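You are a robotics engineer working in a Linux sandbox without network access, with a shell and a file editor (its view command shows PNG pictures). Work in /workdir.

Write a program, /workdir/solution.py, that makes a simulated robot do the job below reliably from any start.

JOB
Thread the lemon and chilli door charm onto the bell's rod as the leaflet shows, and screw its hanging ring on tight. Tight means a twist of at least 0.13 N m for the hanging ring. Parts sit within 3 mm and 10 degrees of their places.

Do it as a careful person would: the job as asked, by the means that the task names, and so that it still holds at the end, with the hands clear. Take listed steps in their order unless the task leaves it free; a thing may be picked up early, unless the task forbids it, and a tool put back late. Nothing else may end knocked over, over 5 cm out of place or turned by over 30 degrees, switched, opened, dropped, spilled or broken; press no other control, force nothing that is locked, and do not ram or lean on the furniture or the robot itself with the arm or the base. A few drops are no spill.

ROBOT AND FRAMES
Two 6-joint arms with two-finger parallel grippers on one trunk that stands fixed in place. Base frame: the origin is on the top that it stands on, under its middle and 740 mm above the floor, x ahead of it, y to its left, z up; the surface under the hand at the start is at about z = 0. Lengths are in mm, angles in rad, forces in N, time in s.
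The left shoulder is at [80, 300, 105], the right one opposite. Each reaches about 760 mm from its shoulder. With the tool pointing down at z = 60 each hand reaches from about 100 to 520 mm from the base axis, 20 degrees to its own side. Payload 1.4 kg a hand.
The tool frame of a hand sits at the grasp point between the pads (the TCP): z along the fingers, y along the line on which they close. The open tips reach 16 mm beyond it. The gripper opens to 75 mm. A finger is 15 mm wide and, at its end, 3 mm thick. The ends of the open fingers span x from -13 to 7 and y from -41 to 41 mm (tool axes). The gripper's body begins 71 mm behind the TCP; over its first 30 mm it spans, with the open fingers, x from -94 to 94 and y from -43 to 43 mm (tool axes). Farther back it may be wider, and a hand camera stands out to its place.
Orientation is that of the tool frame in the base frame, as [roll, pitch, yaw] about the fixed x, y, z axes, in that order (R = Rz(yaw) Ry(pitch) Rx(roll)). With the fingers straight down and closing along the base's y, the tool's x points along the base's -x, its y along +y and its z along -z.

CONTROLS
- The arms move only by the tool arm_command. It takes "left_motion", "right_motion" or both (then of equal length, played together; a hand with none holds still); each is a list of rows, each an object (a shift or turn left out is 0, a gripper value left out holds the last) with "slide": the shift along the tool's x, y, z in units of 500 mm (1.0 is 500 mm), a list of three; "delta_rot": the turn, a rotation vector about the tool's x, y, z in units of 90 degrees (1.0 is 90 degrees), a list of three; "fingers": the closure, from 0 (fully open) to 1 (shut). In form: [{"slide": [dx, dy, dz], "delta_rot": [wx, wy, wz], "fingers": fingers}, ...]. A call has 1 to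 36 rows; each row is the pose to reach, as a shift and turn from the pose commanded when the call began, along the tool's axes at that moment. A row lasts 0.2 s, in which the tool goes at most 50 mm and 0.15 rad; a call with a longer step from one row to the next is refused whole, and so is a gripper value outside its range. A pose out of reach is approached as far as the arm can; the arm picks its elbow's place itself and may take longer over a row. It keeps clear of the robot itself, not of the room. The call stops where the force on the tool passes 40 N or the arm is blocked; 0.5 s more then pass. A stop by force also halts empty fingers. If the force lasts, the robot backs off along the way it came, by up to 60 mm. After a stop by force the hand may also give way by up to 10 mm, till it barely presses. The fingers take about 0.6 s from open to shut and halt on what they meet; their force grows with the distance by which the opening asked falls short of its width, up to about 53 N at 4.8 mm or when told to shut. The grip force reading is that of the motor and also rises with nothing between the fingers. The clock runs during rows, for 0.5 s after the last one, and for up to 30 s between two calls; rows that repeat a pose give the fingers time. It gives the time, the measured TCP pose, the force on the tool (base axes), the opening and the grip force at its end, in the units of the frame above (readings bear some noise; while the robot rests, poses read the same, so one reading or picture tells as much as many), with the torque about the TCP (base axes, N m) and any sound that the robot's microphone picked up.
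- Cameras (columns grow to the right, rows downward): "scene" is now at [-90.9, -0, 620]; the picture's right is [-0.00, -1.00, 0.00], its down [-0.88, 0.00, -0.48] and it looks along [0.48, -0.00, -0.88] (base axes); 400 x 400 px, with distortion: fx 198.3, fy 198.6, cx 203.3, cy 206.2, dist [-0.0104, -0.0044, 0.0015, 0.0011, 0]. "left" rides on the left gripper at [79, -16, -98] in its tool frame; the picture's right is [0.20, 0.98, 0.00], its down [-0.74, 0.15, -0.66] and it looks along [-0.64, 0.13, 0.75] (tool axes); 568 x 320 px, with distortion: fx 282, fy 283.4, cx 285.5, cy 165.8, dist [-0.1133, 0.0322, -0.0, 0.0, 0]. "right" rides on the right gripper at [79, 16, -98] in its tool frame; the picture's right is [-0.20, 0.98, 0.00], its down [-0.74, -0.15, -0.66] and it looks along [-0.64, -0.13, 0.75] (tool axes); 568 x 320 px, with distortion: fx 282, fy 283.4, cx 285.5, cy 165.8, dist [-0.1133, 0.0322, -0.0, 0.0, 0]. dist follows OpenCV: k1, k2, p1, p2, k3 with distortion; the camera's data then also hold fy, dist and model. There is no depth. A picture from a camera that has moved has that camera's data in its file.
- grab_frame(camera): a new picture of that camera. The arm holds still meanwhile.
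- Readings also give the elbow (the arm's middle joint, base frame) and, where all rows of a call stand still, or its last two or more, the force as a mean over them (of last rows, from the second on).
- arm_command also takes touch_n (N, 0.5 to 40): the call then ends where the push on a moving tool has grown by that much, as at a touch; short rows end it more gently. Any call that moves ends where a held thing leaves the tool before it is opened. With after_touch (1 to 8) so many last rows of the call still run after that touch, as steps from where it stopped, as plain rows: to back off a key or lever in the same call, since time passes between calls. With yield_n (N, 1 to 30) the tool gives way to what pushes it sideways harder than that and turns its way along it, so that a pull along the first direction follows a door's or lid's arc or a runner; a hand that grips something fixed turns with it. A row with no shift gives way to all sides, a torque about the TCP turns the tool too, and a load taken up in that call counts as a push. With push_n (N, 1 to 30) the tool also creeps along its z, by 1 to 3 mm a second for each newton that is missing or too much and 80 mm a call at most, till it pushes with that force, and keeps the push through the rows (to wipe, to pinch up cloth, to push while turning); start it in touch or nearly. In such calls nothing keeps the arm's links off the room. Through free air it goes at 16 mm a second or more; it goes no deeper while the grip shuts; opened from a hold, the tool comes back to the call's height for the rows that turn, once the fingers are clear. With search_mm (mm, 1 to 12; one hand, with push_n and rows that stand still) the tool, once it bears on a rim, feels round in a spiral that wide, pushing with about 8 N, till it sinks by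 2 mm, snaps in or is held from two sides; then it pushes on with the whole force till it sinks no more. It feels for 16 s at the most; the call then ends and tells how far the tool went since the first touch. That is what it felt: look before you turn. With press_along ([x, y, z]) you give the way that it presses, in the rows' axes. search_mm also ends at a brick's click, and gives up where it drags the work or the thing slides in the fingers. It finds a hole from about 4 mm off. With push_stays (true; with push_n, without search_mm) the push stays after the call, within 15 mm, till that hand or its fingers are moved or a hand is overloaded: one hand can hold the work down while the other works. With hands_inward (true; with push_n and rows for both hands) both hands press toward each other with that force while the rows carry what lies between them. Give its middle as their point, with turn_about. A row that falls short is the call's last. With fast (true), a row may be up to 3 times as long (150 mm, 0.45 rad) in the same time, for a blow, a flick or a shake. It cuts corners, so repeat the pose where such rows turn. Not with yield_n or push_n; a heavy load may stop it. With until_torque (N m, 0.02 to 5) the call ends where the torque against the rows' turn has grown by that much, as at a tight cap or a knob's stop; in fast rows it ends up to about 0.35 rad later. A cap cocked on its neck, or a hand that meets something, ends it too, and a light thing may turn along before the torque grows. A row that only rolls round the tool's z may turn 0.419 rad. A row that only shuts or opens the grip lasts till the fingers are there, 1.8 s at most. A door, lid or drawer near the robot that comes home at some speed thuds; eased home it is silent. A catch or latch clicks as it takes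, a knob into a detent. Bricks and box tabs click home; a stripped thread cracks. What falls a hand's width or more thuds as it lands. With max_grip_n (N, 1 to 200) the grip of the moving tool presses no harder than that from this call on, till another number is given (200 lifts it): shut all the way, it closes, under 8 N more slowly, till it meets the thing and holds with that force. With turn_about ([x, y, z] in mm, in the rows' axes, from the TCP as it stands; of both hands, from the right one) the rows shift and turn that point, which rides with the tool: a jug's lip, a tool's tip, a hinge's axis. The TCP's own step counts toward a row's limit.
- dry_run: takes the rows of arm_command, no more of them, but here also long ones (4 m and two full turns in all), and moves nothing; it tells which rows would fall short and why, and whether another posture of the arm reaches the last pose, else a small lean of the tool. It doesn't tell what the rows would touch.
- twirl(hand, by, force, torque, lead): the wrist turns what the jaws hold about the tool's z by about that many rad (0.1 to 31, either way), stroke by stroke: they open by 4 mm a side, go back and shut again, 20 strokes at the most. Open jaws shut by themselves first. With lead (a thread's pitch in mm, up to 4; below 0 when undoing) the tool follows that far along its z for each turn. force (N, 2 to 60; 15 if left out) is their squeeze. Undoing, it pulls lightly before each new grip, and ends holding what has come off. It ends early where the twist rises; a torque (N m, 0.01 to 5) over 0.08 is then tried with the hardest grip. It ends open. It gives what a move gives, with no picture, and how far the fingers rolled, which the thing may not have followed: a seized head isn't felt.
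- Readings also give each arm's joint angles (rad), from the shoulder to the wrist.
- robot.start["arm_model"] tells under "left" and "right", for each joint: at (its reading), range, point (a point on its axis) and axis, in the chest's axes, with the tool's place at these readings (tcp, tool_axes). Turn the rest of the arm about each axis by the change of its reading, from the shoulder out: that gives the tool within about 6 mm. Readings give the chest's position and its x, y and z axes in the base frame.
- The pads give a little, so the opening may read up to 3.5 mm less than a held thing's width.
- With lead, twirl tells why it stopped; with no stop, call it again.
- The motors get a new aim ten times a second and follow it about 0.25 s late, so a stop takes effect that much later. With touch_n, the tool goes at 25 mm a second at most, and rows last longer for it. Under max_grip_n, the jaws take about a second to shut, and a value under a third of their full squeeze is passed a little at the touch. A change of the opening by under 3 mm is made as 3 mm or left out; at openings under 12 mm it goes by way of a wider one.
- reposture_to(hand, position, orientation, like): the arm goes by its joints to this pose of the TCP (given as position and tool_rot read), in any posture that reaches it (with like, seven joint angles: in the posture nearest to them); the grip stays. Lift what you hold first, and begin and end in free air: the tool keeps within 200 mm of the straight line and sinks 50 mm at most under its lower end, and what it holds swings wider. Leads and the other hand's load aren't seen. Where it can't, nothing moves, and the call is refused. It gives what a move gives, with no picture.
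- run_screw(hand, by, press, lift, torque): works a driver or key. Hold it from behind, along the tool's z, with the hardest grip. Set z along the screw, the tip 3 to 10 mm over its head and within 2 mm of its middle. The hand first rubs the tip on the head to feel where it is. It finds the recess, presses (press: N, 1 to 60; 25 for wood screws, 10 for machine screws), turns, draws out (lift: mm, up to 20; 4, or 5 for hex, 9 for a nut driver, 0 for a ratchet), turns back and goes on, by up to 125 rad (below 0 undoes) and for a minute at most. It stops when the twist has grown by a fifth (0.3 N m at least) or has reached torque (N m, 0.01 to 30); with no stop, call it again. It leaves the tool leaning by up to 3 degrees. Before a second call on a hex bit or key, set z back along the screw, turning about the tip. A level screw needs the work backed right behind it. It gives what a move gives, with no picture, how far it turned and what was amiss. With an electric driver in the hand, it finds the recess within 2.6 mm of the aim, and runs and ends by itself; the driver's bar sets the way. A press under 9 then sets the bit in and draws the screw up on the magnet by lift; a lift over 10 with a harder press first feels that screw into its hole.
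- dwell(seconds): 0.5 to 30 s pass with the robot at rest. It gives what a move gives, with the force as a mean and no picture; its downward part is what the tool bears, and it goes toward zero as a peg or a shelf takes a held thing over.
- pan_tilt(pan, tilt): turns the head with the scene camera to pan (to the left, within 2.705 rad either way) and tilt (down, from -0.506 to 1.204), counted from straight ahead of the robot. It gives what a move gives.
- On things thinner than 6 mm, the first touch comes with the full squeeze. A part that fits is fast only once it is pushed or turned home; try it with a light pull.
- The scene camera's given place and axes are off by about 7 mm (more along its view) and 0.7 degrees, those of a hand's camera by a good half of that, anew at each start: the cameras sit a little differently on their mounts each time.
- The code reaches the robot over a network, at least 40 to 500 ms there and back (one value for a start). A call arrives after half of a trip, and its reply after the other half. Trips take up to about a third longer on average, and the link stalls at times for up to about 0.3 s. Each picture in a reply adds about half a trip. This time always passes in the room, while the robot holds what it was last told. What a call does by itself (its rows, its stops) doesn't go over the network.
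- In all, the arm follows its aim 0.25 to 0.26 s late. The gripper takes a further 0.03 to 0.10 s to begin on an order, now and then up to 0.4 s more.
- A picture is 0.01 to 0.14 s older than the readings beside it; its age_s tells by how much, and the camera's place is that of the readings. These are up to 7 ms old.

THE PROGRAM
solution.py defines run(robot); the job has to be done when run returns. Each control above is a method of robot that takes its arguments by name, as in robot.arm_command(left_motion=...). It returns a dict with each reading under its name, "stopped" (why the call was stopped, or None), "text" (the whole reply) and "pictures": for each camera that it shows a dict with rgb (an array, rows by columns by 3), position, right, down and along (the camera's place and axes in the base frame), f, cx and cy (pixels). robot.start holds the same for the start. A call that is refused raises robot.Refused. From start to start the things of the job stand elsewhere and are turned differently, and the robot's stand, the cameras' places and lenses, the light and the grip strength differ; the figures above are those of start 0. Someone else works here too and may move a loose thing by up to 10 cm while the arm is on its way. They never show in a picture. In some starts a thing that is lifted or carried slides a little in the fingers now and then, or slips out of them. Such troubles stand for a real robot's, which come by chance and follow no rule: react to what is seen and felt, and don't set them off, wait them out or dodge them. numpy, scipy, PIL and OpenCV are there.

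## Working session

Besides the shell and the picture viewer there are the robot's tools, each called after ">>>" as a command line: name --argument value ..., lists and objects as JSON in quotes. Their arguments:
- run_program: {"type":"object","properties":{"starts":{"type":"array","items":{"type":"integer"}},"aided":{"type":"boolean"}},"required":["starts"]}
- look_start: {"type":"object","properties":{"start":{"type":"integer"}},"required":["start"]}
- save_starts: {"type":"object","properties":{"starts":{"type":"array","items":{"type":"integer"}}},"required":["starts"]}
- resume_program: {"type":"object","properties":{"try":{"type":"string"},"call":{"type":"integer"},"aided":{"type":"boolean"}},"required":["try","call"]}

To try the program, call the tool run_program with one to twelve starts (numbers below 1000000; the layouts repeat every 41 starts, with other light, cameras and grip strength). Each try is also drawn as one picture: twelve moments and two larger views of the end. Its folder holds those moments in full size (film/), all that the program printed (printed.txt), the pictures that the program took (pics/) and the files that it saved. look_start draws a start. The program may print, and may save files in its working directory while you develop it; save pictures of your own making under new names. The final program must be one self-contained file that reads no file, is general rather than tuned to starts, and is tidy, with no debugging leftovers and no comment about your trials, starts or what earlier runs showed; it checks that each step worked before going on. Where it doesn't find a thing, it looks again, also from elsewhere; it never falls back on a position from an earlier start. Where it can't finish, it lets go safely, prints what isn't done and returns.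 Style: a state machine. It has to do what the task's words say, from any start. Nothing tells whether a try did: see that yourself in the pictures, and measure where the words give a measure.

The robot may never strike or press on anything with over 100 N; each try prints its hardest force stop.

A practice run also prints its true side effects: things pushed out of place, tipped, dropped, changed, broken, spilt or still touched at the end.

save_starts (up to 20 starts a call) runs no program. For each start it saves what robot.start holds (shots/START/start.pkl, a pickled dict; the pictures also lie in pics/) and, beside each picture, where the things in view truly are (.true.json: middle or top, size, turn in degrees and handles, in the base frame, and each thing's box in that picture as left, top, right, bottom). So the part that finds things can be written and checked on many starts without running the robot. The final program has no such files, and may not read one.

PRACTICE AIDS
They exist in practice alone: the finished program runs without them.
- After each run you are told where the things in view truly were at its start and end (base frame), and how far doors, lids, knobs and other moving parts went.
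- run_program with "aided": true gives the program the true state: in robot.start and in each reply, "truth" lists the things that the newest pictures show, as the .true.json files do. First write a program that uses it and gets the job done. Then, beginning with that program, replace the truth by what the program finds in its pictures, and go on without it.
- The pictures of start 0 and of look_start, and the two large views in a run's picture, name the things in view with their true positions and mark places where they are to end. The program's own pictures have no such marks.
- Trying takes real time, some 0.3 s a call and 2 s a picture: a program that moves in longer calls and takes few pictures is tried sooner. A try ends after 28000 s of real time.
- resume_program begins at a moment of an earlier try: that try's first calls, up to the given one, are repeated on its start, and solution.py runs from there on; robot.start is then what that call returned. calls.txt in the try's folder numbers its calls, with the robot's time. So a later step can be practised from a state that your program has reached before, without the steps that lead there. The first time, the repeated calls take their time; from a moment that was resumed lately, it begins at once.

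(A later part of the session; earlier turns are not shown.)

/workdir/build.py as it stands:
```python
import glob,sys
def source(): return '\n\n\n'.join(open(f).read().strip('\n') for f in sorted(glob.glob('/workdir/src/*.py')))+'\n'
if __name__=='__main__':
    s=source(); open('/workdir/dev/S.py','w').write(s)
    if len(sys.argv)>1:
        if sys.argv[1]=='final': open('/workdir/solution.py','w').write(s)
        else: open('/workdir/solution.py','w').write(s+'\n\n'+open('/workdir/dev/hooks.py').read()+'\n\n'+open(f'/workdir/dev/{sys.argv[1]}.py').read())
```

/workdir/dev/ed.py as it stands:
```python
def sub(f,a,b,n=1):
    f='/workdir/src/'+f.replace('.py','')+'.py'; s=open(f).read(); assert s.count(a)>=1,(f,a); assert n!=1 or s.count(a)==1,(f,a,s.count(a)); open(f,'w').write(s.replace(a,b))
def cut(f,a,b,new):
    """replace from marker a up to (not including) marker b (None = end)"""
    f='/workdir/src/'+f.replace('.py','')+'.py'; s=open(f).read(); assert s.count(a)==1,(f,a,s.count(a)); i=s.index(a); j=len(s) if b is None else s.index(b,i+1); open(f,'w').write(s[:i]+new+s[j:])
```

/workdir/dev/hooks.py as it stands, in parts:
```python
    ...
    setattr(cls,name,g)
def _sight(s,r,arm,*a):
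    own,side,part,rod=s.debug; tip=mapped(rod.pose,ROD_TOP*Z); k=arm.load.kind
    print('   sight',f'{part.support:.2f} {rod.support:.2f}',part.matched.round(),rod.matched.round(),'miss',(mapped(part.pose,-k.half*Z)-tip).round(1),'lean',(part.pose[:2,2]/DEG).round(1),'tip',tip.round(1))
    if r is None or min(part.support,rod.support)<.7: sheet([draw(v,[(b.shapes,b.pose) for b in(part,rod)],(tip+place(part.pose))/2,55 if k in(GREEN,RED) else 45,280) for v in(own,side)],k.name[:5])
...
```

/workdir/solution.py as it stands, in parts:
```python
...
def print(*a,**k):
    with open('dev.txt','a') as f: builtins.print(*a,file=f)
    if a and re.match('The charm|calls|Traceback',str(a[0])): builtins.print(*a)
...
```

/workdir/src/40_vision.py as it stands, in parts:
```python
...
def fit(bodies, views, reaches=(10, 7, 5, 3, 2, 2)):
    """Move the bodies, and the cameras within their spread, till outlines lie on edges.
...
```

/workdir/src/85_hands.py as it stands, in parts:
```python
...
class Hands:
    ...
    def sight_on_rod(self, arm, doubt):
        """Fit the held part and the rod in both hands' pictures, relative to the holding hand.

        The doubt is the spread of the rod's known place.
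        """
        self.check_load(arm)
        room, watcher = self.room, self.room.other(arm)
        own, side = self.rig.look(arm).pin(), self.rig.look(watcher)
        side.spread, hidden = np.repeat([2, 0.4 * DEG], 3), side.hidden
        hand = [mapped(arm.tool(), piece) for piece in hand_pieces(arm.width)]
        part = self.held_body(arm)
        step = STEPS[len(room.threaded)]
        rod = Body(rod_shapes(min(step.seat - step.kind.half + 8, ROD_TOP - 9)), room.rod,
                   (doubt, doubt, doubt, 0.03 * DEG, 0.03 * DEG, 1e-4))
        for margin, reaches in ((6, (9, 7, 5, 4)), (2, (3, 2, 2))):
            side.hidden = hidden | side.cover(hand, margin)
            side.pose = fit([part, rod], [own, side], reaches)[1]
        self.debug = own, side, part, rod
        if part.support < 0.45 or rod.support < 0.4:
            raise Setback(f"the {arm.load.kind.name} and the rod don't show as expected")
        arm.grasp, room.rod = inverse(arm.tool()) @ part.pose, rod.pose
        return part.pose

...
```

```bash
cd /workdir/dev && cat > e1.py <<'E'
from ed import *
sub('85_hands.py','''        self.debug = own, side, part, rod
''','')
s=open('hooks.py').read()
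s=s.replace("def _sight(s,r,arm,*a):\n    own,side,part,rod=s.debug;","_fit=fit; LASTFIT=[]\ndef fit(bodies,views,*a): LASTFIT[:]=[*views,*bodies]; return _fit(bodies,views,*a)\ndef _sight(s,r,arm,*a):\n    own,side,part,rod=LASTFIT;")
open('hooks.py','w').write(s)
E
python e1.py; grep -n LASTFIT hooks.py | cut -c1-100; cd ..; cat src/30_shapes.py src/40_vision.py
```

```text
86:_fit=fit; LASTFIT=[]
87:def fit(bodies,views,*a): LASTFIT[:]=[*views,*bodies]; return _fit(bodies,views,*a)
89:    own,side,part,rod=LASTFIT; tip=mapped(rod.pose,ROD_TOP*Z); k=arm.load.kind
# ------------------------------------------------------------------------------ colours
# Each function tells from 0 to 1 how well white-balanced pixels match a material.

def tints(rgb):
    """Log ratios of red and of blue to green, and the brightness (the table's is about 1)."""
    logs = np.log(rgb + 0.03)
    return logs[..., 0] - logs[..., 1], logs[..., 2] - logs[..., 1], rgb[..., 1]


def yellow(rgb):
    r, b, _ = tints(rgb)
    return ramp(b, -0.45, -0.75) * ramp(r, 0.30, 0.20) * ramp(r, -0.25, -0.12)


def brass(rgb):
    r, b, _ = tints(rgb)
    return ramp(b + r, -0.22, -0.42) * ramp(r, 0.02, 0.10) * ramp(r, 0.65, 0.5)


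def wood(rgb):
    r, b, _ = tints(rgb)
    return ramp(r, 0.09, 0.18) * ramp(r, 0.8, 0.6) * ramp(b + r, -0.5, -0.3) * ramp(b, 0.05, -0.05)


def red(rgb):
    r, b, _ = tints(rgb)
    return ramp(r + b, 0.25, 0.5) * ramp(r, 0.3, 0.5)


def green(rgb):
    r, b, _ = tints(rgb)
    return ramp(r, -0.12, -0.3) * ramp(b, -0.1, -0.3)


def steel(rgb):
    r, b, _ = tints(rgb)
    return ramp(b - r, -0.05, 0.1)


def shade(rgb):
    return ramp(rgb[..., 1], 0.6, 0.3)


def pitch_dark(rgb):
    return ramp(rgb[..., 1], 0.2, 0.08)


def black(rgb):
    r, b, v = tints(rgb)
    return ramp(v, 0.55, 0.38) * ramp(np.abs(r), 0.22, 0.12) * ramp(b, -0.2, -0.08)


# ------------------------------------------------------------------------------ shapes

class Shape:
    """A union of convex pieces of one colour; each piece is given by its corners.

    A flat mark on a surface is seen only from the side that it is facing.
    """

    def __init__(self, colour, pieces, facing=None):
        self.colour, self.corners, self.facing = colour, np.vstack(pieces), facing
        ends = np.cumsum([len(piece) for piece in pieces])
        self.pieces = np.split(np.arange(ends[-1]), ends[:-1])


def box(low, high):
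    return np.array(list(itertools.product(*zip(low, high))), float)


def slab(half, top, bevel=0.7):
    return np.vstack([box([*-half, bevel], [*half, top - bevel]),
                      box([*(bevel - half), 0], [*(half - bevel), top])])


def hoop(middle, normal, radius, count=24):
    across = turned(swing(Z, normal), X) if normal[2] > -0.999 else X
    spokes = turned(rot(unit(normal), np.arange(count) * 2 * np.pi / count), across)
    return np.asarray(middle, float) + radius * spokes


def lathe(*profile, count=32):
    """A convex solid of revolution about z from (radius, z) pairs."""
    return np.vstack([hoop(z * Z, Z, radius, count) for radius, z in profile])


def tube(spine):
    """Convex pieces along a spine of (x, y, z, radius) rows."""
    spine = np.array(spine, float)
    ahead = unit(np.gradient(spine[:, :3], axis=0))
    hoops = [hoop(row[:3], way, row[3], 16) for row, way in zip(spine, ahead)]
    return [np.vstack(pair) for pair in zip(hoops, hoops[1:])]


def mouths(colour, radius, half):
    """The two dark ends of a hole along z."""
    return [Shape(colour, [hoop(half * end, Z, radius)], end) for end in (Z, -Z)]


def balls_along(a, b, radius, count):
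    return np.c_[np.linspace(a, b, count), np.full(count, radius)]


def moved_balls(T, balls):
    middles = mapped(T, balls[:, :3])
    return np.concatenate([middles, np.broadcast_to(balls[:, 3:], middles.shape[:-1] + (1,))], -1)


# ------------------------------------------------------------------------------ the things
# Block, board, tray and leaflet have their origin on the table and y toward the back wall.

TABLE_HALF, TABLE_MIDDLE = np.array([700.0, 400.0]), 25 * Y           # in the block's frame
BLOCK_HALF, BLOCK_TOP = np.array([65.0, 65.0]), 20.0
BOARD_HALF, BOARD_TOP = np.array([85.0, 80.0]), 10.0
TRAY_HALF, TRAY_FLOOR, TRAY_RIM = np.array([85.0, 120.0]), 4.0, 12.0
BELL_TOP, ROD_TOP = 60.0, 208.0
BLOCK = [Shape(wood, [slab(BLOCK_HALF, BLOCK_TOP), lathe((37, BLOCK_TOP), (37, 28))])]
BOARD = [Shape(wood, [slab(BOARD_HALF, BOARD_TOP)])]
TRAY = [Shape(steel, [np.vstack([hoop([*(corner * (TRAY_HALF - 12)), z], Z, radius)
                                 for corner in itertools.product((1, -1), (1, -1))
                                 for z, radius in [(0, 9), (11, 12)]])])]
PEG_BALLS = np.array([[x, y, z, 3.5] for x, y in [(-40, 35), (45, 35), (0, -45)]
                      for z in (15, 21)])
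BELL_BALLS = np.vstack([[[0, 0, 28, 28], [0, 0, 43, 20]],
                        np.c_[hoop(20 * Z, Z, 30, 16), np.full(16, 9)]])
ROD_BALLS = balls_along(BELL_TOP * Z, (ROD_TOP - 3) * Z, 3.5, 28)

# The card leans back.  Its print, as cells of little (+) and much (#) ink, identifies it.
LEAFLET_SIZE, LEAFLET_FOOT, LEAFLET_LEAN = np.array([420.0, 297.0]), -96.0, 30.5 * DEG
LEAFLET_CARD = pose(rot(X, -LEAFLET_LEAN), LEAFLET_FOOT * Y)
LEAFLET_PRINT = """
    .++.+.+++.+.....++++......................
    .++++++++.+.++++++#+......................
    .+.......+.....##+.....+#+.....++#......+.
    ...............++......+.........+........
    ............#+......##......#+......++....
    ............#+.....+##......#.......#+....
    ....+.......+.......+.......#.......#+....
    ....##......##......++......#+......##....
    .+.....+++.....++#.....+.#.....++.........
    .+...............+............++..........
    ....#+......#+......++.......+............
    ...+##......##......##......+#............
    ....#+......#+......++....................
    ....#+......#+......++.....+#++...........
    .....................+++.+###++...........
    ..........#+.................+##+.........
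    .........###+.............+.########+.....
    ..........##.............############.....
    ..........##.............###########......
    ..........##................######........
    ..........+...................++..........""".split()


def rod_shapes(bare_from):
    return [Shape(brass, [lathe((2.5, bare_from), (2.5, ROD_TOP - 3), (1, ROD_TOP), count=16)])]


# A part has its origin in the middle of its hole, and the hole along z.
#   shapes, mouths: what is seen of it      balls: what it fills
#   core: balls that touch its outline from whatever side it is seen, the fattest first
#   half: half the hole's length            rests: its poses when it lies on a flat top
#   round: whether it looks the same when spun about its hole or turned end for end
@dataclass(eq=False)
class Kind:
    name: str
    shapes: list
    mouths: list
    balls: np.ndarray
    core: np.ndarray
    half: float
    rests: np.ndarray
    round: bool


POD = np.array([[-30.8, 2.7, 0, 4.2], [-27.8, 2.6, 0, 7.2], [-20.8, 1.7, 0, 8.4],
                [-10.8, 0.8, 0, 8.2], [1.2, 0.3, 0, 8.4], [11.2, 0.7, 0, 8.0],
                [21.2, 1.9, 0, 7.0], [31.2, 3.8, 0, 5.2], [41.2, 6.4, 0, 3.1],
                [52.4, 10.2, 0, 0.7]])
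STEM = np.array([[-31.5, 2.2, 0, 2.9], [-38, 3.8, 0, 2.0], [-44.5, 9.5, 0, 1.7]])
EYE_MIDDLE = 20.8 * Z
EYE = np.array([[*(EYE_MIDDLE + 12.1 * rot(Y, a)[:, 2]), 2.8]
                for a in np.arange(-1, 26) * 15 * DEG])


def resting(*rows):
    """Poses from a height, a tilt about x and a spin about the hole."""
    height, tilt, spin = np.array(rows, float).T
    return pose(rot(X, tilt * DEG) @ rot(Z, spin * DEG), height[:, None] * Z)


def chilli(name, colour):
    pod = [np.clip(piece, [-99, -99, -7], [99, 99, 7]) for piece in tube(POD)]
    balls = np.vstack([POD, STEM, (POD[2:-1] + POD[3:]) / 2])
    balls[:, 3] = np.clip(balls[:, 3], 2, 7.5)
    rests = [(7, 0, 0), (9, -56, 0), (9, -124, 0), (7, 180, 0), (8, 130, 0), (8, 90, 0), (8, 50, 0)]
    return Kind(name, [Shape(colour, pod), Shape(green, tube(STEM))], [], balls,
                POD[[4, 1, 2, 3, 5, 6, 7, 8, 9]], 7.0, resting(*rests), False)


BEAD = Kind("coal bead", [Shape(black, [lathe((6, -8), (11.5, -4), (11.5, 4), (6, 8))])],
            mouths(pitch_dark, 3.7, 7.2), np.c_[hoop(0 * Z, Z, 4.5, 6), np.full(6, 7.7)],
            np.array([[0, 0, 0, 10.3]]), 8.0,
            resting((8, 0, 0), (10.5, 45, 0), (11.3, 90, 0)), True)
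LEMON = Kind("lemon", [Shape(yellow, [lathe(*[(22.65 * np.cos(a) ** 0.85, 25.7 * np.sin(a))
                                              for a in np.linspace(-1.38, 1.38, 17)])])],
             mouths(shade, 3.7, 23.8), balls_along(-3 * Z, 3 * Z, 22.5, 2),
             np.array([[0, 0, 0, 22.6]]), 25.0,
             resting((25, 0, 0), (24, 50, 0), (22.4, 90, 0)), True)
CHILLIES = GREEN, RED = chilli("green chilli", green), chilli("red chilli", red)
RING = Kind("hanging ring", [Shape(brass, [lathe((7.45, -6.5), (7.45, 7.2))] + tube(EYE)[1:-1])],
            [], np.vstack([[[0, 0, 0, 7.6]], EYE[1:-2:2]]),
            np.vstack([[[0, 0, 0, 7.2]], EYE[1:-2:2]]), 6.5,
            resting((8.4, 100, 0), (8.6, 78, 0), (14, 120, 0), (11, 105, 45), (11, 105, -45)),
            False)
KINDS = [LEMON, RED, GREEN, RING, BEAD]

# The leaflet's steps: the part, the height at which its middle comes to rest on the rod, and for
# a chilli its turn about the rod, as the leaflet's view from above shows it.
Step = namedtuple("Step", "kind seat yaw")
STEPS = [Step(BEAD, 68.0, None), Step(LEMON, 101.0, None), Step(GREEN, 133.0, 1 * DEG),
         Step(RED, 147.0, 170 * DEG), Step(GREEN, 161.0, 15.5 * DEG),
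         Step(RED, 175.0, 186.5 * DEG), Step(GREEN, 189.0, -7 * DEG), Step(RING, 205.5, None)]
RING_DRAG = -3 * DEG                  # how far the ring takes the top chilli along as it seats
TIGHT_NM = 0.13
FLIP, HALF_TURN = pose(rot(X, np.pi)), pose(rot(Z, np.pi))


def look_alikes(kind, count):
    """Turns of a part that change nothing; count is the number of spins for a round one."""
    if not kind.round:
        return np.array([np.eye(4), HALF_TURN][:1 + (kind is RING)])
    spins = pose(rot(Z, np.arange(count) * 2 * np.pi / count))
    return np.concatenate([spins, spins @ FLIP])


class Part:
    def __init__(self, kind, T, score=0.0):
        self.kind, self.pose, self.score = kind, T, score
        self.sunk = 0.0               # how much lower than that it seemed to lie

    def balls(self):
        return moved_balls(self.pose, self.kind.balls)

    def roll(self):
        """How far a chilli is rolled about its length; 0 if it lies about right side up."""
        roll = np.arctan2(self.pose[2, 1], self.pose[2, 2])
        return roll if self.kind in CHILLIES and abs(roll) > 22 * DEG else 0.0


# ------------------------------------------------------------------------------ the hands

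def finger_pieces(width):
    """The convex pieces of both fingers' ends in the tool frame, as the own camera sees them."""
    sections = [(14.8, -5.3, 6.55, 0.0, 2.9, 2.9), (-10.6, -28.4, 5.95, 0.85, 7.8, 3.1),
                (-57.2, -71.0, 5.2, 5.2, 28.0, 11.2)]
    pieces = []
    for side in (1, -1):
        cuts = [[[x, side * (width / 2 + y), z]
                 for x, y in [(far, inner), (near, inner), (near, outer), (far, far_outer)]]
                for z, far, near, inner, outer, far_outer in sections]
        pieces += [np.vstack(pair) for pair in zip(cuts, cuts[1:])]
    return pieces


def hand_pieces(width):
    """Convex pieces that take in all of the hand that can show in a picture."""
    roots = [np.vstack([box([-75, side * (width / 2 + 5), -72], [9, side * (width / 2 + 18), -57]),
                        box([-20, side * (width / 2 + 5), -72], [9, side * (width / 2 + 31), -54])])
             for side in (1, -1)]
    return finger_pieces(width) + roots + [box([-85, -48, -90], [12, 48, -70])]


def finger_balls():
    """Balls that fill a finger whose inner face is at y = 0."""
    rows = []
    for z, radius in [(14.5, 1.5), (10, 2), (5, 2.5), (-1, 3.2), (-8, 4), (-17, 5.5), (-28, 8),
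                      (-42, 11.5), (-58, 16)]:
        far = np.interp(z, [-46, -41, -30, -15.5, 16], [-99, -80, -55, -36, -4.5]) + 0.7 * radius
        near = 7 - 0.7 * radius
        count = int((near - far) / max(1.7 * radius, 4.5)) + 2
        rows.append(balls_along([far, radius, z], [near, radius, z], radius, count))
    return np.vstack(rows)


FINGER_BALLS = finger_balls()


def hand_balls(side, width):
    finger = FINGER_BALLS + [0, width / 2, 0, 0]
    rail = [[x, y, -81, 17] for x in (-85, -58, -30, -3) for y in (-30, 0, 30)]
    motor = [[-44, 0, z, 33] for z in (-112, -135)]
    stalk = balls_along([-10, -5 * side, -130], [70, -15 * side, -110], 8, 7)
    return np.vstack([finger, finger * [1, -1, 1, 1], rail, motor, stalk,
                      [[86, -17.4 * side, -106, 17]]])
# ------------------------------------------------------------------------------ pictures

def white_balance(picture):
    """Channel gains that make the table in a camera's picture grey."""
    rgb = picture["rgb"].reshape(-1, 3) / 140.0
    r, b, v = tints(rgb)
    plain = (np.abs(r) < 0.3) & (np.abs(b) < 0.3) & (v > np.median(v)) & (v < 1.7)
    return np.exp(-np.array([np.median(r[plain]), 0, np.median(b[plain])]))


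class View:
    """A picture, with the pose of its camera and the spread of that pose's error."""

    SPREAD = np.repeat([0.9, 0.25 * DEG], 3)           # of a calibrated hand's camera

    def __init__(self, picture, camera, gains):
        self.pose, self.spread = camera, self.SPREAD
        self.focal = np.array([picture["f"], picture["fy"]])
        self.middle = np.array([picture["cx"], picture["cy"]])
        self.lens = np.array(picture["dist"], float)
        image = cv2.GaussianBlur(picture["rgb"].astype(np.float32), (0, 0), 0.6) * gains
        self.image = (image / np.percentile(image[..., 1], 75)).astype(np.float32)
        self.size = np.array(image.shape[1::-1])
        self.hidden = np.zeros(image.shape[:2], np.uint8)

    def pin(self):
        """Take this camera's pose as exact: what is fitted is then placed relative to it."""
        self.spread = np.full(6, 1e-5)
        return self

    def flat(self, points):
        """Pinhole coordinates of points."""
        seen = (points - place(self.pose)) @ axes(self.pose)
        return seen[..., :2] / np.maximum(seen[..., 2:], 3)

    def pixels(self, points):
        k1, k2, p1, p2, k3 = self.lens
        xy = np.clip(self.flat(points), -4, 4)
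        x, y = xy[..., 0], xy[..., 1]
        r = np.minimum(x * x + y * y, 2.2)
        bent = xy * (1 + r * (k1 + r * (k2 + r * k3)))[..., None]
        bent += np.stack([2 * p1 * x * y + p2 * (r + 2 * x * x),
                          p1 * (r + 2 * y * y) + 2 * p2 * x * y], -1)
        return bent * self.focal + self.middle

    def rays(self, pixels):
        matrix = np.c_[np.diag([*self.focal, 0])[:, :2], [*self.middle, 1]]
        xy = cv2.undistortPoints(np.reshape(pixels, (-1, 1, 2)).astype(float), matrix, self.lens)
        return unit(np.c_[xy[:, 0], np.ones(len(xy))]) @ axes(self.pose).T

    def on_level(self, pixels, z):
        """Where the pixels' rays meet the level z; far away if they point above the horizon."""
        rays, eye = self.rays(pixels), place(self.pose)
        return eye + rays * ((eye[2] - z) / np.maximum(-rays[:, 2:], 1e-3))

    def scale(self, point):
        """Pixels per mm at a point."""
        return self.focal[0] / np.maximum(dot(point - place(self.pose), self.pose[:3, 2]), 3)

    def pick(self, image, pixels):
        at = np.clip(np.rint(pixels).astype(int), 0, self.size - 1)
        return image[at[..., 1], at[..., 0]]

    def shows(self, pixels, border=3):
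        inside = np.all((pixels > border) & (pixels < self.size - 1 - border), axis=-1)
        return inside & (self.pick(self.hidden, pixels) == 0)

    def cover(self, pieces, margin=0):
        """A mask of convex pieces, given by their corners, grown by a margin in pixels."""
        mask = np.zeros_like(self.hidden)
        for corners in pieces:
            hull = cv2.convexHull(self.flat(corners).astype(np.float32), returnPoints=False)[:, 0]
            rim = np.linspace(corners[hull], corners[np.roll(hull, -1)], 4, endpoint=False)
            polygon = self.pixels(rim.transpose(1, 0, 2).reshape(-1, 3))
            cv2.fillPoly(mask, [np.rint(polygon * 8).astype(np.int32)], 1, shift=3)
        return grown(mask, margin)

    def cover_balls(self, balls):
        mask = np.zeros_like(self.hidden)
        ahead = (balls[:, :3] - place(self.pose)) @ self.pose[:3, 2] > balls[:, 3] + 10
        balls = balls[ahead & (norm(self.flat(balls[:, :3])) < 1.5)]
        radii = balls[:, 3] * self.scale(balls[:, :3]) * np.hypot(1, norm(self.flat(balls[:, :3])))
        for pixel, radius in zip(self.pixels(balls[:, :3]), radii):
            cv2.circle(mask, tuple(int(v) for v in np.rint(pixel)), int(radius + 1.5), 1, -1)
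        return mask

    def silhouette(self, shapes, T, margin=0):
        return self.cover([mapped(T, shape.corners[piece])
                           for shape in shapes for piece in shape.pieces], margin)

    def hide(self, shapes, T):
        self.hidden = self.hidden | self.silhouette(shapes, T, 2)

    def outline(self, shape, T):
        """Evenly spaced points on the visible outline of a shape, their pixels and normals."""
        corners = mapped(T, shape.corners)
        if shape.facing is not None:
            if unit(place(self.pose) - corners[0]) @ axes(T) @ shape.facing < 0.45:
                return corners[:0], None, None
        flat = self.flat(corners) * self.focal
        hulls = [piece[cv2.convexHull(flat[piece].astype(np.float32), returnPoints=False)[:, 0]]
                 for piece in shape.pieces]
        a, b = np.concatenate(hulls), np.concatenate([np.roll(hull, -1) for hull in hulls])
        length = np.clip(norm(flat[b] - flat[a]), 1e-9, 900)
        way = unit(flat[b] - flat[a])
        outward, ends = np.c_[way[:, 1], -way[:, 0]], np.cumsum(length)
        marks = np.arange(0.7, ends[-1], 2.5)
        edge = np.searchsorted(ends, marks)
        share = ((ends[edge] - marks) / length[edge])[:, None]
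        points = corners[a[edge]] * share + corners[b[edge]] * (1 - share)
        pixels = self.pixels(points)
        keep = self.shows(pixels)
        if len(hulls) > 1:
            probe = self.flat(points) * self.focal + 0.7 * outward[edge]
            beyond = probe @ outward.T - dot(flat[a], outward)
            firsts = np.cumsum([0] + [len(hull) for hull in hulls[:-1]])
            keep &= np.maximum.reduceat(beyond, firsts, axis=1).min(axis=1) > 0
        along = unit(self.pixels(points + 0.01 * unit(corners[b] - corners[a])[edge]) - pixels)
        return points[keep], pixels[keep], np.c_[along[:, 1], -along[:, 0]][keep]

    def edges(self, pixels, normals, colour, reach):
        """For each outline pixel, the way along its normal to where the colour ends, and how
        clear that edge is (0 to 1)."""
        steps = np.arange(-reach - 2.5, reach + 2.6, 0.5)
        line = pixels[:, None] + normals[:, None] * steps[:, None]
        seen = cv2.remap(self.image, line.astype(np.float32), None, cv2.INTER_LINEAR,
                         borderMode=cv2.BORDER_REPLICATE)
        like, change = colour(seen), norm(seen[:, 6:-2] - seen[:, 2:-6])
        before, here, after = change[:, :-2], change[:, 1:-1], change[:, 2:]
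        contrast = here / (norm(seen[:, 5:-5]) + 0.3)
        clear = ramp(contrast, 0.03, 0.16) * ((here >= before) & (here > after))
        clear *= np.maximum(like[:, :-10], like[:, 2:-8]) * self.shows(line[:, 5:-5], 1)
        clear *= 1 - 0.7 * like[:, 10:]
        best = np.argmax(clear * (1 + contrast) / (1 + (steps[5:-5] / reach) ** 2), axis=1)
        at = np.arange(len(pixels)), best
        bend = np.minimum(before[at] - 2 * here[at] + after[at], -1e-6)
        between = np.clip((before[at] - after[at]) / (2 * bend), -1, 1)
        return steps[5:-5][best] + 0.5 * between, clear[at]

    def pull(self, points, normals):
        """How far each point's pixel goes along its normal for a mm along x, y and z."""
        moves = self.pixels(points[:, None] + 0.01 * np.eye(3)) - self.pixels(points)[:, None]
        return dot(moves, normals[:, None]) / 0.01


def grown(mask, margin):
    kernel = cv2.getStructuringElement(cv2.MORPH_ELLIPSE, (2 * abs(margin) + 1,) * 2)
    return cv2.dilate(mask, kernel) if margin >= 0 else cv2.erode(mask, kernel)


# ------------------------------------------------------------------------------ outline fit

class Body:
    """Shapes at a guessed pose, with that guess's spread (shifts, then turns) along given axes."""

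    def __init__(self, shapes, guess, spread, along=np.eye(3)):
        self.shapes, self.guess, self.pose = shapes, guess, guess
        spread = np.repeat(spread, 3) if len(spread) == 2 else np.array(spread, float)
        frame = block_diag(along, along)
        self.prior = frame / spread ** 2 @ frame.T
        self.support = 0.0            # share of the visible outline that lies on edges
        self.closeness = 0.0          # the same, counting only the nearest misses
        self.matched = 0              # outline points that lie on edges, in each view
        self.information = None       # what the edges alone tell about the pose


def fit(bodies, views, reaches=(10, 7, 5, 3, 2, 2)):
    """Move the bodies, and the cameras within their spread, till outlines lie on edges.

    Earlier bodies hide later ones.  Each has one more unknown: by how many pixels blur swells
    its outline.  The cameras' fitted poses are returned; the views keep theirs.
    """
    cameras, first = [view.pose for view in views], 7 * len(bodies)
    masks = [view.hidden for view in views]
    swell = np.zeros(len(bodies))
    prior = block_diag(*[block_diag(body.prior, 0.25 ** -2) for body in bodies],
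                       *[np.diag(view.spread ** -2.0) for view in views])
    for reach in reaches:
        away = np.concatenate(
            [np.r_[step_between(b.guess, b.pose), s] for b, s in zip(bodies, swell)]
            + [step_between(camera, view.pose) for camera, view in zip(cameras, views)])
        blocks = []
        for i, body in enumerate(bodies):
            body.matched, close, total = np.zeros(len(views)), 0, 1
            for (k, view), shape in itertools.product(enumerate(views), body.shapes):
                points, pixels, normals = view.outline(shape, body.pose)
                if len(points) == 0:
                    continue
                miss, clear = view.edges(pixels, normals, shape.colour, reach)
                miss, pull = miss - swell[i], view.pull(points, normals)
                rows = np.zeros((len(points), len(prior)))
                rows[:, 7 * i:7 * i + 7] = np.c_[
                    pull, np.cross(points - place(body.pose), pull), np.ones(len(points))]
                rows[:, first + 6 * k:first + 6 * k + 6] = -np.c_[
                    pull, np.cross(points - place(view.pose), pull)]
                blocks.append((rows, miss, clear))
                body.matched[k] += np.sum(ramp(clear, 0.1, 0.4) * ramp(np.abs(miss), 1.6, 0.8))
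                close += np.sum(ramp(clear, 0.1, 0.4) / (1 + (miss / 0.5) ** 2))
                total += len(points)
            body.support, body.closeness = body.matched.sum() / total, close / total
            if body is not bodies[-1]:
                for view in views:
                    view.hide(body.shapes, body.pose)
        for view, mask in zip(views, masks):
            view.hidden = mask
        if not blocks:
            break
        rows, miss, clear = (np.concatenate(column) for column in zip(*blocks))
        step = np.zeros(len(prior))
        for width in (0.7 * reach, 0.45 * reach, 0.3 * reach):
            weight = clear / (1 + ((miss - rows @ step) / width) ** 2) ** 2 / max(1, width) ** 2
            normal = (rows.T * weight) @ rows
            step = np.linalg.solve(normal + prior, rows.T @ (weight * miss) - prior @ away)
        swell += step[6:first:7]
        for i, body in enumerate(bodies):
            own = slice(7 * i, 7 * i + 6)
            body.pose, body.information = nudged(body.pose, step[own]), normal[own, own]
        for view, own in zip(views, step[first:].reshape(-1, 6)):
            view.pose = nudged(view.pose, own)
    fitted = [view.pose for view in views]
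    for view, camera in zip(views, cameras):
        view.pose = camera
    return fitted
```

```bash
cd /workdir; python build.py final; python -m pyflakes solution.py 2>&1 | head; awk 'length>100' solution.py | wc -l; wc -l solution.py; grep -n -i "debug\|truth\|open(\|pickle\|trial\|start [0-9]" solution.py; python - <<'E'
import re,ast
s=open('/workdir/solution.py').read(); t=ast.parse(s)
names=[n.name for n in ast.walk(t) if isinstance(n,(ast.FunctionDef,ast.ClassDef))]+[x.id for n in t.body if isinstance(n,ast.Assign) for y in n.targets for x in ast.walk(y) if isinstance(x,ast.Name)]+[n.attr for n in ast.walk(t) if isinstance(n,ast.Attribute) and isinstance(n.ctx,ast.Store)]
print([n for n in set(names) if len(re.findall(r'\b'+n+r'\b',s))<2])
E
```

```text
python3.13: No module named pyflakes
0
2813 solution.py
['square_up', 'check_grasp', 'recover', 'give_up', 'tighten', 'straighten', 'survey', 'run_down', 'check']
```

```bash
cd /workdir && rm -rf src_bak12 && cp -r src src_bak12
```

```text
(no output)
```

>>> run_program --starts '[390,391,392,393,394,395,396,397,398,399,400,401]'

```text
start 390: the program ran to its end; ended at 1490 s after 707 calls; force stops 0; side effects: none; picture: runs/051_start390/film.png
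truly, at the start (base frame, mm): coal bead middle [214.0, 297.0, 18.0], turned 132.0 degrees; resin lemon middle [309.0, 271.0, 35.0], turned -67.0 degrees; resin chilli middle [118.0, -148.0, 7.0], turned 88.0 degrees; resin chilli middle [321.0, -159.0, 11.0], turned -95.0 degrees; resin chilli middle [231.0, -161.0, 11.0], turned 86.0 degrees; resin chilli middle [278.0, -159.0, 11.0], turned -86.0 degrees; resin chilli middle [360.0, -161.0, 11.0], turned 94.0 degrees; hanging ring middle [157.0, 260.0, 12.0], turned -51.0 degrees; lemon board middle [250.0, 244.0, 12.0], turned -85.0 degrees; chilli tray middle [276.0, -160.0, 6.0], turned -90.0 degrees; charm leaflet middle [546.0, 102.0, 133.0], turned -92.0 degrees; bell rod middle [236.0, 40.0, 114.0], turned -90.0 degrees; threading block middle [236.0, 40.0, 14.0], turned -90.0 degrees
truly, at the end (base frame, mm): coal bead middle [235.0, 41.0, 68.0], turned 146.0 degrees; resin lemon middle [236.0, 42.0, 101.0], turned -173.0 degrees; resin chilli middle [239.0, 39.0, 161.0], turned -76.0 degrees; resin chilli middle [234.0, 45.0, 175.0], turned 96.0 degrees; resin chilli middle [238.0, 38.0, 133.0], turned -90.0 degrees; resin chilli middle [235.0, 46.0, 147.0], turned 80.0 degrees; resin chilli middle [237.0, 37.0, 189.0], turned -100.0 degrees; hanging ring middle [236.0, 41.0, 217.0], turned -68.0 degrees; lemon board middle [250.0, 244.0, 12.0], turned -85.0 degrees; chilli tray middle [276.0, -160.0, 6.0], turned -90.0 degrees
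PICK: the lemon is not where it lay
The charm is threaded and its ring is tight.

start 391: the program ran to its end; ended at 1446 s after 688 calls; force stops 0; side effects: none; picture: runs/051_start391/film.png
truly, at the start (base frame, mm): coal bead middle [285.0, 190.0, 18.0], turned 5.0 degrees; resin lemon middle [373.0, 270.0, 35.0], turned 25.0 degrees; resin chilli middle [171.0, -148.0, 7.0], turned 78.0 degrees; resin chilli middle [371.0, -159.0, 11.0], turned -95.0 degrees; resin chilli middle [281.0, -161.0, 11.0], turned 86.0 degrees; resin chilli middle [328.0, -159.0, 11.0], turned -86.0 degrees; resin chilli middle [410.0, -161.0, 11.0], turned 94.0 degrees; hanging ring middle [383.0, 187.0, 16.0], turned -166.0 degrees; lemon board middle [306.0, 237.0, 12.0], turned -86.0 degrees; chilli tray middle [326.0, -160.0, 6.0], turned -90.0 degrees; charm leaflet middle [586.0, -88.0, 133.0], turned -83.0 degrees; bell rod middle [286.0, 40.0, 114.0], turned -90.0 degrees; threading block middle [286.0, 40.0, 14.0], turned -90.0 degrees
truly, at the end (base frame, mm): resin lemon middle [287.0, 40.0, 101.0], turned 45.0 degrees; resin chilli middle [290.0, 36.0, 161.0], turned -76.0 degrees; resin chilli middle [286.0, 43.0, 147.0], turned 79.0 degrees; resin chilli middle [289.0, 36.0, 133.0], turned -91.0 degrees; resin chilli middle [285.0, 43.0, 175.0], turned 94.0 degrees; resin chilli middle [288.0, 35.0, 189.0], turned -102.0 degrees; hanging ring middle [286.0, 39.0, 217.0], turned -31.0 degrees; lemon board middle [306.0, 237.0, 12.0], turned -86.0 degrees; chilli tray middle [326.0, -160.0, 6.0], turned -90.0 degrees
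The charm is threaded and its ring is tight.

start 392: the program ran to its end; ended at 1545 s after 712 calls; force stops 0; side effects: none; picture: runs/051_start392/film.png
truly, at the start (base frame, mm): resin lemon middle [281.0, 325.0, 35.0], turned 134.0 degrees; resin chilli middle [173.0, -44.0, 7.0], turned 104.0 degrees; resin chilli middle [371.0, -59.0, 11.0], turned -95.0 degrees; resin chilli middle [281.0, -61.0, 11.0], turned 86.0 degrees; resin chilli middle [328.0, -59.0, 11.0], turned -86.0 degrees; resin chilli middle [410.0, -61.0, 11.0], turned 94.0 degrees; hanging ring middle [210.0, 268.0, 9.0], turned 22.0 degrees; lemon board middle [296.0, 340.0, 12.0], turned -90.0 degrees; charm leaflet middle [576.0, 204.0, 133.0], turned -94.0 degrees; bell rod middle [286.0, 140.0, 114.0], turned -90.0 degrees; threading block middle [286.0, 140.0, 14.0], turned -90.0 degrees; chilli tray middle [326.0, -60.0, 6.0], turned -90.0 degrees
truly, at the end (base frame, mm): resin lemon middle [287.0, 141.0, 101.0], turned 158.0 degrees; resin chilli middle [290.0, 138.0, 161.0], turned -77.0 degrees; resin chilli middle [285.0, 145.0, 175.0], turned 94.0 degrees; resin chilli middle [288.0, 137.0, 189.0], turned -100.0 degrees; resin chilli middle [286.0, 145.0, 147.0], turned 79.0 degrees; resin chilli middle [289.0, 138.0, 133.0], turned -90.0 degrees; hanging ring middle [287.0, 141.0, 217.0], turned -60.0 degrees; lemon board middle [296.0, 340.0, 12.0], turned -90.0 degrees; bell rod middle [287.0, 141.0, 114.0], turned -89.0 degrees; threading block middle [286.0, 140.0, 14.0], turned -90.0 degrees; charm leaflet middle [576.0, 204.0, 133.0], turned -94.0 degrees
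The charm is threaded and its ring is tight.

start 393: the program ran to its end; ended at 1550 s after 824 calls; force stops 0; side effects: none; picture: runs/051_start393/film.png
truly, at the start (base frame, mm): resin lemon middle [313.0, 410.0, 35.0], turned -103.0 degrees; resin chilli middle [250.0, -50.0, 11.0], turned -93.0 degrees; resin chilli middle [371.0, -59.0, 11.0], turned -95.0 degrees; resin chilli middle [175.0, -164.0, 7.0], turned -68.0 degrees; resin chilli middle [328.0, -59.0, 11.0], turned -86.0 degrees; resin chilli middle [410.0, -61.0, 11.0], turned 94.0 degrees; hanging ring middle [221.0, 271.0, 16.0], turned -170.0 degrees; lemon board middle [288.0, 342.0, 12.0], turned -93.0 degrees; bell rod middle [286.0, 140.0, 114.0], turned -90.0 degrees; threading block middle [286.0, 140.0, 14.0], turned -90.0 degrees; charm leaflet middle [590.0, 171.0, 133.0], turned -88.0 degrees; chilli tray middle [326.0, -60.0, 6.0], turned -90.0 degrees
truly, at the end (base frame, mm): resin lemon middle [285.0, 141.0, 101.0], turned 124.0 degrees; resin chilli middle [287.0, 137.0, 133.0], turned -91.0 degrees; resin chilli middle [284.0, 145.0, 147.0], turned 78.0 degrees; resin chilli middle [286.0, 136.0, 189.0], turned -101.0 degrees; resin chilli middle [283.0, 144.0, 175.0], turned 95.0 degrees; resin chilli middle [288.0, 138.0, 161.0], turned -77.0 degrees; hanging ring middle [285.0, 141.0, 217.0], turned -36.0 degrees; lemon board middle [288.0, 342.0, 12.0], turned -93.0 degrees; bell rod middle [285.0, 141.0, 114.0], turned -90.0 degrees; threading block middle [286.0, 140.0, 14.0], turned -90.0 degrees
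LINE_UP: the red chilli and the rod don't show as expected
LINE_UP: the red chilli and the rod don't show as expected
PICK: the fingers did not close on the green chilli
The charm is threaded and its ring is tight.

start 394: the program ran to its end; ended at 1368 s after 667 calls; force stops 0; side effects: none; picture: runs/051_start394/film.png
truly, at the start (base frame, mm): coal bead middle [251.0, 313.0, 18.0], turned -84.0 degrees; resin lemon middle [311.0, 314.0, 35.0], turned -120.0 degrees; resin chilli middle [242.0, -158.0, 11.0], turned -84.0 degrees; resin chilli middle [371.0, -159.0, 11.0], turned -95.0 degrees; resin chilli middle [177.0, -186.0, 7.0], turned -81.0 degrees; resin chilli middle [328.0, -159.0, 11.0], turned -86.0 degrees; resin chilli middle [410.0, -161.0, 11.0], turned 94.0 degrees; hanging ring middle [315.0, 180.0, 16.0], turned 56.0 degrees; lemon board middle [298.0, 235.0, 12.0], turned -84.0 degrees; chilli tray middle [326.0, -160.0, 6.0], turned -90.0 degrees; bell rod middle [286.0, 40.0, 114.0], turned -90.0 degrees; threading block middle [286.0, 40.0, 14.0], turned -90.0 degrees; charm leaflet middle [578.0, 14.0, 133.0], turned -89.0 degrees
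truly, at the end (base frame, mm): resin lemon middle [287.0, 41.0, 101.0], turned -112.0 degrees; resin chilli middle [288.0, 37.0, 189.0], turned -100.0 degrees; resin chilli middle [285.0, 44.0, 175.0], turned 95.0 degrees; resin chilli middle [290.0, 38.0, 161.0], turned -74.0 degrees; resin chilli middle [286.0, 45.0, 147.0], turned 81.0 degrees; resin chilli middle [289.0, 37.0, 133.0], turned -89.0 degrees; hanging ring middle [287.0, 40.0, 217.0], turned -62.0 degrees; lemon board middle [298.0, 235.0, 12.0], turned -84.0 degrees; chilli tray middle [326.0, -160.0, 6.0], turned -90.0 degrees
The charm is threaded and its ring is tight.

start 395: the program ran to its end; ended at 1826 s after 700 calls; force stops 0; side effects: none; picture: runs/051_start395/film.png
truly, at the start (base frame, mm): coal bead middle [272.0, 322.0, 18.0], turned -150.0 degrees; resin lemon middle [360.0, 298.0, 35.0], turned -95.0 degrees; resin chilli middle [167.0, -175.0, 7.0], turned 100.0 degrees; resin chilli middle [371.0, -159.0, 11.0], turned -95.0 degrees; resin chilli middle [281.0, -161.0, 11.0], turned 86.0 degrees; resin chilli middle [328.0, -159.0, 11.0], turned -86.0 degrees; resin chilli middle [410.0, -161.0, 11.0], turned 94.0 degrees; hanging ring middle [371.0, 208.0, 14.0], turned 75.0 degrees; lemon board middle [295.0, 259.0, 12.0], turned -91.0 degrees; chilli tray middle [326.0, -160.0, 6.0], turned -90.0 degrees; bell rod middle [286.0, 40.0, 114.0], turned -90.0 degrees; threading block middle [286.0, 40.0, 14.0], turned -90.0 degrees; charm leaflet middle [572.0, 41.0, 133.0], turned -92.0 degrees
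truly, at the end (base frame, mm): coal bead middle [287.0, 40.0, 68.0], turned 122.0 degrees; resin lemon middle [286.0, 41.0, 101.0], turned 151.0 degrees; resin chilli middle [289.0, 38.0, 161.0], turned -75.0 degrees; resin chilli middle [284.0, 44.0, 175.0], turned 96.0 degrees; resin chilli middle [288.0, 37.0, 133.0], turned -94.0 degrees; resin chilli middle [285.0, 44.0, 147.0], turned 81.0 degrees; resin chilli middle [287.0, 37.0, 189.0], turned -100.0 degrees; hanging ring middle [287.0, 41.0, 217.0], turned -74.0 degrees; lemon board middle [295.0, 259.0, 12.0], turned -91.0 degrees; chilli tray middle [327.0, -160.0, 6.0], turned -90.0 degrees
PICK: the left arm was stopped: stopped in row 6 (left hand): the held thing left the tool; the commanded pose is now the measured one
The charm is threaded and its ring is tight.

start 396: the program ran to its end; ended at 1624 s after 699 calls; force stops 0; side effects: none; picture: runs/051_start396/film.png
truly, at the start (base frame, mm): coal bead middle [266.0, 264.0, 18.0], turned -29.0 degrees; resin chilli middle [173.0, -185.0, 7.0], turned 89.0 degrees; resin chilli middle [371.0, -159.0, 11.0], turned -95.0 degrees; resin chilli middle [281.0, -161.0, 11.0], turned 86.0 degrees; resin chilli middle [328.0, -159.0, 11.0], turned -86.0 degrees; resin chilli middle [410.0, -161.0, 11.0], turned 94.0 degrees; hanging ring middle [363.0, 237.0, 12.0], turned 108.0 degrees; lemon board middle [277.0, 240.0, 12.0], turned -85.0 degrees; chilli tray middle [326.0, -160.0, 6.0], turned -90.0 degrees; charm leaflet middle [574.0, -65.0, 133.0], turned -89.0 degrees; bell rod middle [286.0, 40.0, 114.0], turned -90.0 degrees; threading block middle [286.0, 40.0, 14.0], turned -90.0 degrees
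truly, at the end (base frame, mm): coal bead middle [286.0, 40.0, 68.0], turned -113.0 degrees; resin lemon middle [287.0, 41.0, 101.0], turned 62.0 degrees; resin chilli middle [287.0, 37.0, 189.0], turned -101.0 degrees; resin chilli middle [284.0, 44.0, 175.0], turned 97.0 degrees; resin chilli middle [289.0, 38.0, 161.0], turned -75.0 degrees; resin chilli middle [285.0, 45.0, 147.0], turned 80.0 degrees; resin chilli middle [288.0, 37.0, 133.0], turned -89.0 degrees; hanging ring middle [286.0, 41.0, 217.0], turned -63.0 degrees; lemon board middle [277.0, 240.0, 12.0], turned -85.0 degrees; chilli tray middle [326.0, -160.0, 6.0], turned -90.0 degrees
The charm is threaded and its ring is tight.

start 397: the program ran to its end; ended at 1641 s after 725 calls; force stops 0; side effects: none; picture: runs/051_start397/film.png
truly, at the start (base frame, mm): coal bead middle [178.0, 182.0, 10.0], turned 0.0 degrees; resin lemon middle [375.0, 107.0, 22.0], turned 173.0 degrees; resin chilli middle [242.0, -158.0, 11.0], turned -84.0 degrees; resin chilli middle [371.0, -159.0, 11.0], turned -95.0 degrees; resin chilli middle [281.0, -161.0, 11.0], turned 86.0 degrees; resin chilli middle [328.0, -159.0, 11.0], turned -86.0 degrees; resin chilli middle [410.0, -161.0, 11.0], turned 94.0 degrees; hanging ring middle [271.0, 191.0, 16.0], turned -126.0 degrees; lemon board middle [296.0, 240.0, 12.0], turned -90.0 degrees; chilli tray middle [326.0, -160.0, 6.0], turned -90.0 degrees; charm leaflet middle [583.0, 174.0, 133.0], turned -93.0 degrees; bell rod middle [286.0, 40.0, 114.0], turned -90.0 degrees; threading block middle [286.0, 40.0, 14.0], turned -90.0 degrees
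truly, at the end (base frame, mm): coal bead middle [287.0, 41.0, 68.0], turned 110.0 degrees; resin lemon middle [286.0, 41.0, 101.0], turned 28.0 degrees; resin chilli middle [287.0, 37.0, 189.0], turned -101.0 degrees; resin chilli middle [284.0, 45.0, 175.0], turned 94.0 degrees; resin chilli middle [288.0, 37.0, 133.0], turned -91.0 degrees; resin chilli middle [285.0, 45.0, 147.0], turned 79.0 degrees; resin chilli middle [288.0, 38.0, 161.0], turned -77.0 degrees; hanging ring middle [286.0, 41.0, 217.0], turned -57.0 degrees; lemon board middle [296.0, 240.0, 12.0], turned -90.0 degrees; chilli tray middle [327.0, -160.0, 6.0], turned -90.0 degrees
PICK: the fingers did not close on the green chilli
The charm is threaded and its ring is tight.

start 398: the program ran to its end; ended at 1539 s after 708 calls; force stops 0; side effects: none; picture: runs/051_start398/film.png
truly, at the start (base frame, mm): coal bead middle [202.0, 332.0, 11.0], turned 56.0 degrees; resin lemon middle [259.0, 154.0, 35.0], turned -29.0 degrees; resin chilli middle [170.0, -188.0, 7.0], turned 96.0 degrees; resin chilli middle [371.0, -159.0, 11.0], turned -95.0 degrees; resin chilli middle [281.0, -161.0, 11.0], turned 86.0 degrees; resin chilli middle [328.0, -159.0, 11.0], turned -86.0 degrees; resin chilli middle [410.0, -161.0, 11.0], turned 94.0 degrees; hanging ring middle [337.0, 277.0, 16.0], turned 134.0 degrees; lemon board middle [285.0, 237.0, 12.0], turned -92.0 degrees; chilli tray middle [326.0, -160.0, 6.0], turned -90.0 degrees; bell rod middle [286.0, 40.0, 114.0], turned -90.0 degrees; threading block middle [286.0, 40.0, 14.0], turned -90.0 degrees; charm leaflet middle [598.0, -5.0, 133.0], turned -89.0 degrees
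truly, at the end (base frame, mm): coal bead middle [287.0, 40.0, 68.0], turned -171.0 degrees; resin lemon middle [287.0, 39.0, 101.0], turned 18.0 degrees; resin chilli middle [287.0, 35.0, 189.0], turned -102.0 degrees; resin chilli middle [285.0, 43.0, 147.0], turned 80.0 degrees; resin chilli middle [288.0, 36.0, 133.0], turned -91.0 degrees; resin chilli middle [285.0, 43.0, 175.0], turned 94.0 degrees; resin chilli middle [289.0, 36.0, 161.0], turned -76.0 degrees; hanging ring middle [287.0, 39.0, 217.0], turned -64.0 degrees; lemon board middle [285.0, 237.0, 12.0], turned -92.0 degrees; chilli tray middle [326.0, -160.0, 6.0], turned -90.0 degrees
PICK: the fingers met something on their way to the green chilli
PICK: the left arm was stopped: stopped in row 6 (left hand): the held thing left the tool; the commanded pose is now the measured one
The charm is threaded and its ring is tight.

start 399: the program ran to its end; ended at 1476 s after 670 calls; force stops 0; side effects: none; picture: runs/051_start399/film.png
truly, at the start (base frame, mm): coal bead middle [377.0, 173.0, 18.0], turned 165.0 degrees; resin lemon middle [306.0, 187.0, 35.0], turned 10.0 degrees; resin chilli middle [265.0, -225.0, 11.0], turned 70.0 degrees; resin chilli middle [371.0, -209.0, 11.0], turned -95.0 degrees; resin chilli middle [166.0, -184.0, 7.0], turned 120.0 degrees; resin chilli middle [328.0, -209.0, 11.0], turned -86.0 degrees; resin chilli middle [410.0, -211.0, 11.0], turned 94.0 degrees; hanging ring middle [261.0, 113.0, 11.0], turned 138.0 degrees; chilli tray middle [326.0, -210.0, 6.0], turned -90.0 degrees; lemon board middle [287.0, 213.0, 12.0], turned -76.0 degrees; charm leaflet middle [586.0, -72.0, 133.0], turned -95.0 degrees; bell rod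 middle [286.0, -10.0, 114.0], turned -90.0 degrees; threading block middle [286.0, -10.0, 14.0], turned -90.0 degrees
truly, at the end (base frame, mm): resin lemon middle [286.0, -11.0, 101.0], turned 163.0 degrees; resin chilli middle [288.0, -15.0, 189.0], turned -102.0 degrees; resin chilli middle [285.0, -7.0, 175.0], turned 93.0 degrees; resin chilli middle [289.0, -14.0, 133.0], turned -92.0 degrees; resin chilli middle [285.0, -7.0, 147.0], turned 78.0 degrees; resin chilli middle [289.0, -14.0, 161.0], turned -78.0 degrees; hanging ring middle [287.0, -10.0, 217.0], turned -77.0 degrees; lemon board middle [287.0, 213.0, 12.0], turned -76.0 degrees; chilli tray middle [326.0, -210.0, 6.0], turned -90.0 degrees
FIND: the hanging ring could not be measured
The charm is threaded and its ring is tight.

start 400: the program ran to its end; ended at 1781 s after 679 calls; force stops 0; side effects: none; picture: runs/051_start400/film.png
truly, at the start (base frame, mm): coal bead middle [372.0, 374.0, 8.0], turned 74.0 degrees; resin lemon middle [294.0, 257.0, 35.0], turned 45.0 degrees; resin chilli middle [172.0, -181.0, 7.0], turned -82.0 degrees; resin chilli middle [371.0, -159.0, 11.0], turned -95.0 degrees; resin chilli middle [281.0, -161.0, 11.0], turned 86.0 degrees; resin chilli middle [328.0, -159.0, 11.0], turned -86.0 degrees; resin chilli middle [410.0, -161.0, 11.0], turned 94.0 degrees; hanging ring middle [290.0, 146.0, 8.0], turned 97.0 degrees; lemon board middle [296.0, 240.0, 12.0], turned -90.0 degrees; chilli tray middle [326.0, -160.0, 6.0], turned -90.0 degrees; charm leaflet middle [566.0, 85.0, 133.0], turned -88.0 degrees; bell rod middle [286.0, 40.0, 114.0], turned -90.0 degrees; threading block middle [286.0, 40.0, 14.0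], turned -90.0 degrees
truly, at the end (base frame, mm): coal bead middle [286.0, 40.0, 68.0], turned 30.0 degrees; resin lemon middle [287.0, 40.0, 101.0], turned -72.0 degrees; resin chilli middle [289.0, 36.0, 189.0], turned -101.0 degrees; resin chilli middle [285.0, 43.0, 175.0], turned 94.0 degrees; resin chilli middle [289.0, 36.0, 133.0], turned -91.0 degrees; resin chilli middle [286.0, 44.0, 147.0], turned 78.0 degrees; resin chilli middle [290.0, 37.0, 161.0], turned -77.0 degrees; hanging ring middle [287.0, 40.0, 217.0], turned -66.0 degrees; lemon board middle [296.0, 240.0, 12.0], turned -90.0 degrees; chilli tray middle [326.0, -160.0, 6.0], turned -90.0 degrees
The charm is threaded and its ring is tight.

start 401: the program ran to its end; ended at 1542 s after 728 calls; force stops 0; side effects: none; picture: runs/051_start401/film.png
truly, at the start (base frame, mm): resin lemon middle [347.0, 472.0, 22.0], turned 4.0 degrees; resin chilli middle [117.0, -141.0, 7.0], turned 107.0 degrees; resin chilli middle [321.0, -109.0, 11.0], turned -95.0 degrees; resin chilli middle [214.0, -238.0, 7.0], turned 179.0 degrees; resin chilli middle [278.0, -109.0, 11.0], turned -86.0 degrees; resin chilli middle [360.0, -111.0, 11.0], turned 94.0 degrees; hanging ring middle [224.0, 203.0, 15.0], turned -60.0 degrees; lemon board middle [269.0, 283.0, 12.0], turned -92.0 degrees; charm leaflet middle [546.0, 107.0, 133.0], turned -92.0 degrees; chilli tray middle [276.0, -110.0, 6.0], turned -90.0 degrees; bell rod middle [236.0, 90.0, 114.0], turned -90.0 degrees; threading block middle [236.0, 90.0, 14.0], turned -90.0 degrees
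truly, at the end (base frame, mm): coal bead middle [237.0, 90.0, 68.0], turned 146.0 degrees; resin lemon middle [236.0, 91.0, 101.0], turned -89.0 degrees; resin chilli middle [238.0, 87.0, 189.0], turned -102.0 degrees; resin chilli middle [236.0, 95.0, 147.0], turned 78.0 degrees; resin chilli middle [239.0, 88.0, 161.0], turned -77.0 degrees; resin chilli middle [235.0, 95.0, 175.0], turned 94.0 degrees; resin chilli middle [239.0, 87.0, 133.0], turned -90.0 degrees; hanging ring middle [237.0, 91.0, 217.0], turned -59.0 degrees; lemon board middle [269.0, 284.0, 12.0], turned -92.0 degrees; chilli tray middle [276.0, -110.0, 6.0], turned -90.0 degrees; bell rod middle [237.0, 91.0, 114.0], turned -89.0 degrees; threading block middle [236.0, 90.0, 14.0], turned -90.0 degrees
PICK: the red chilli is not where it lay
The charm is threaded and its ring is tight.
```

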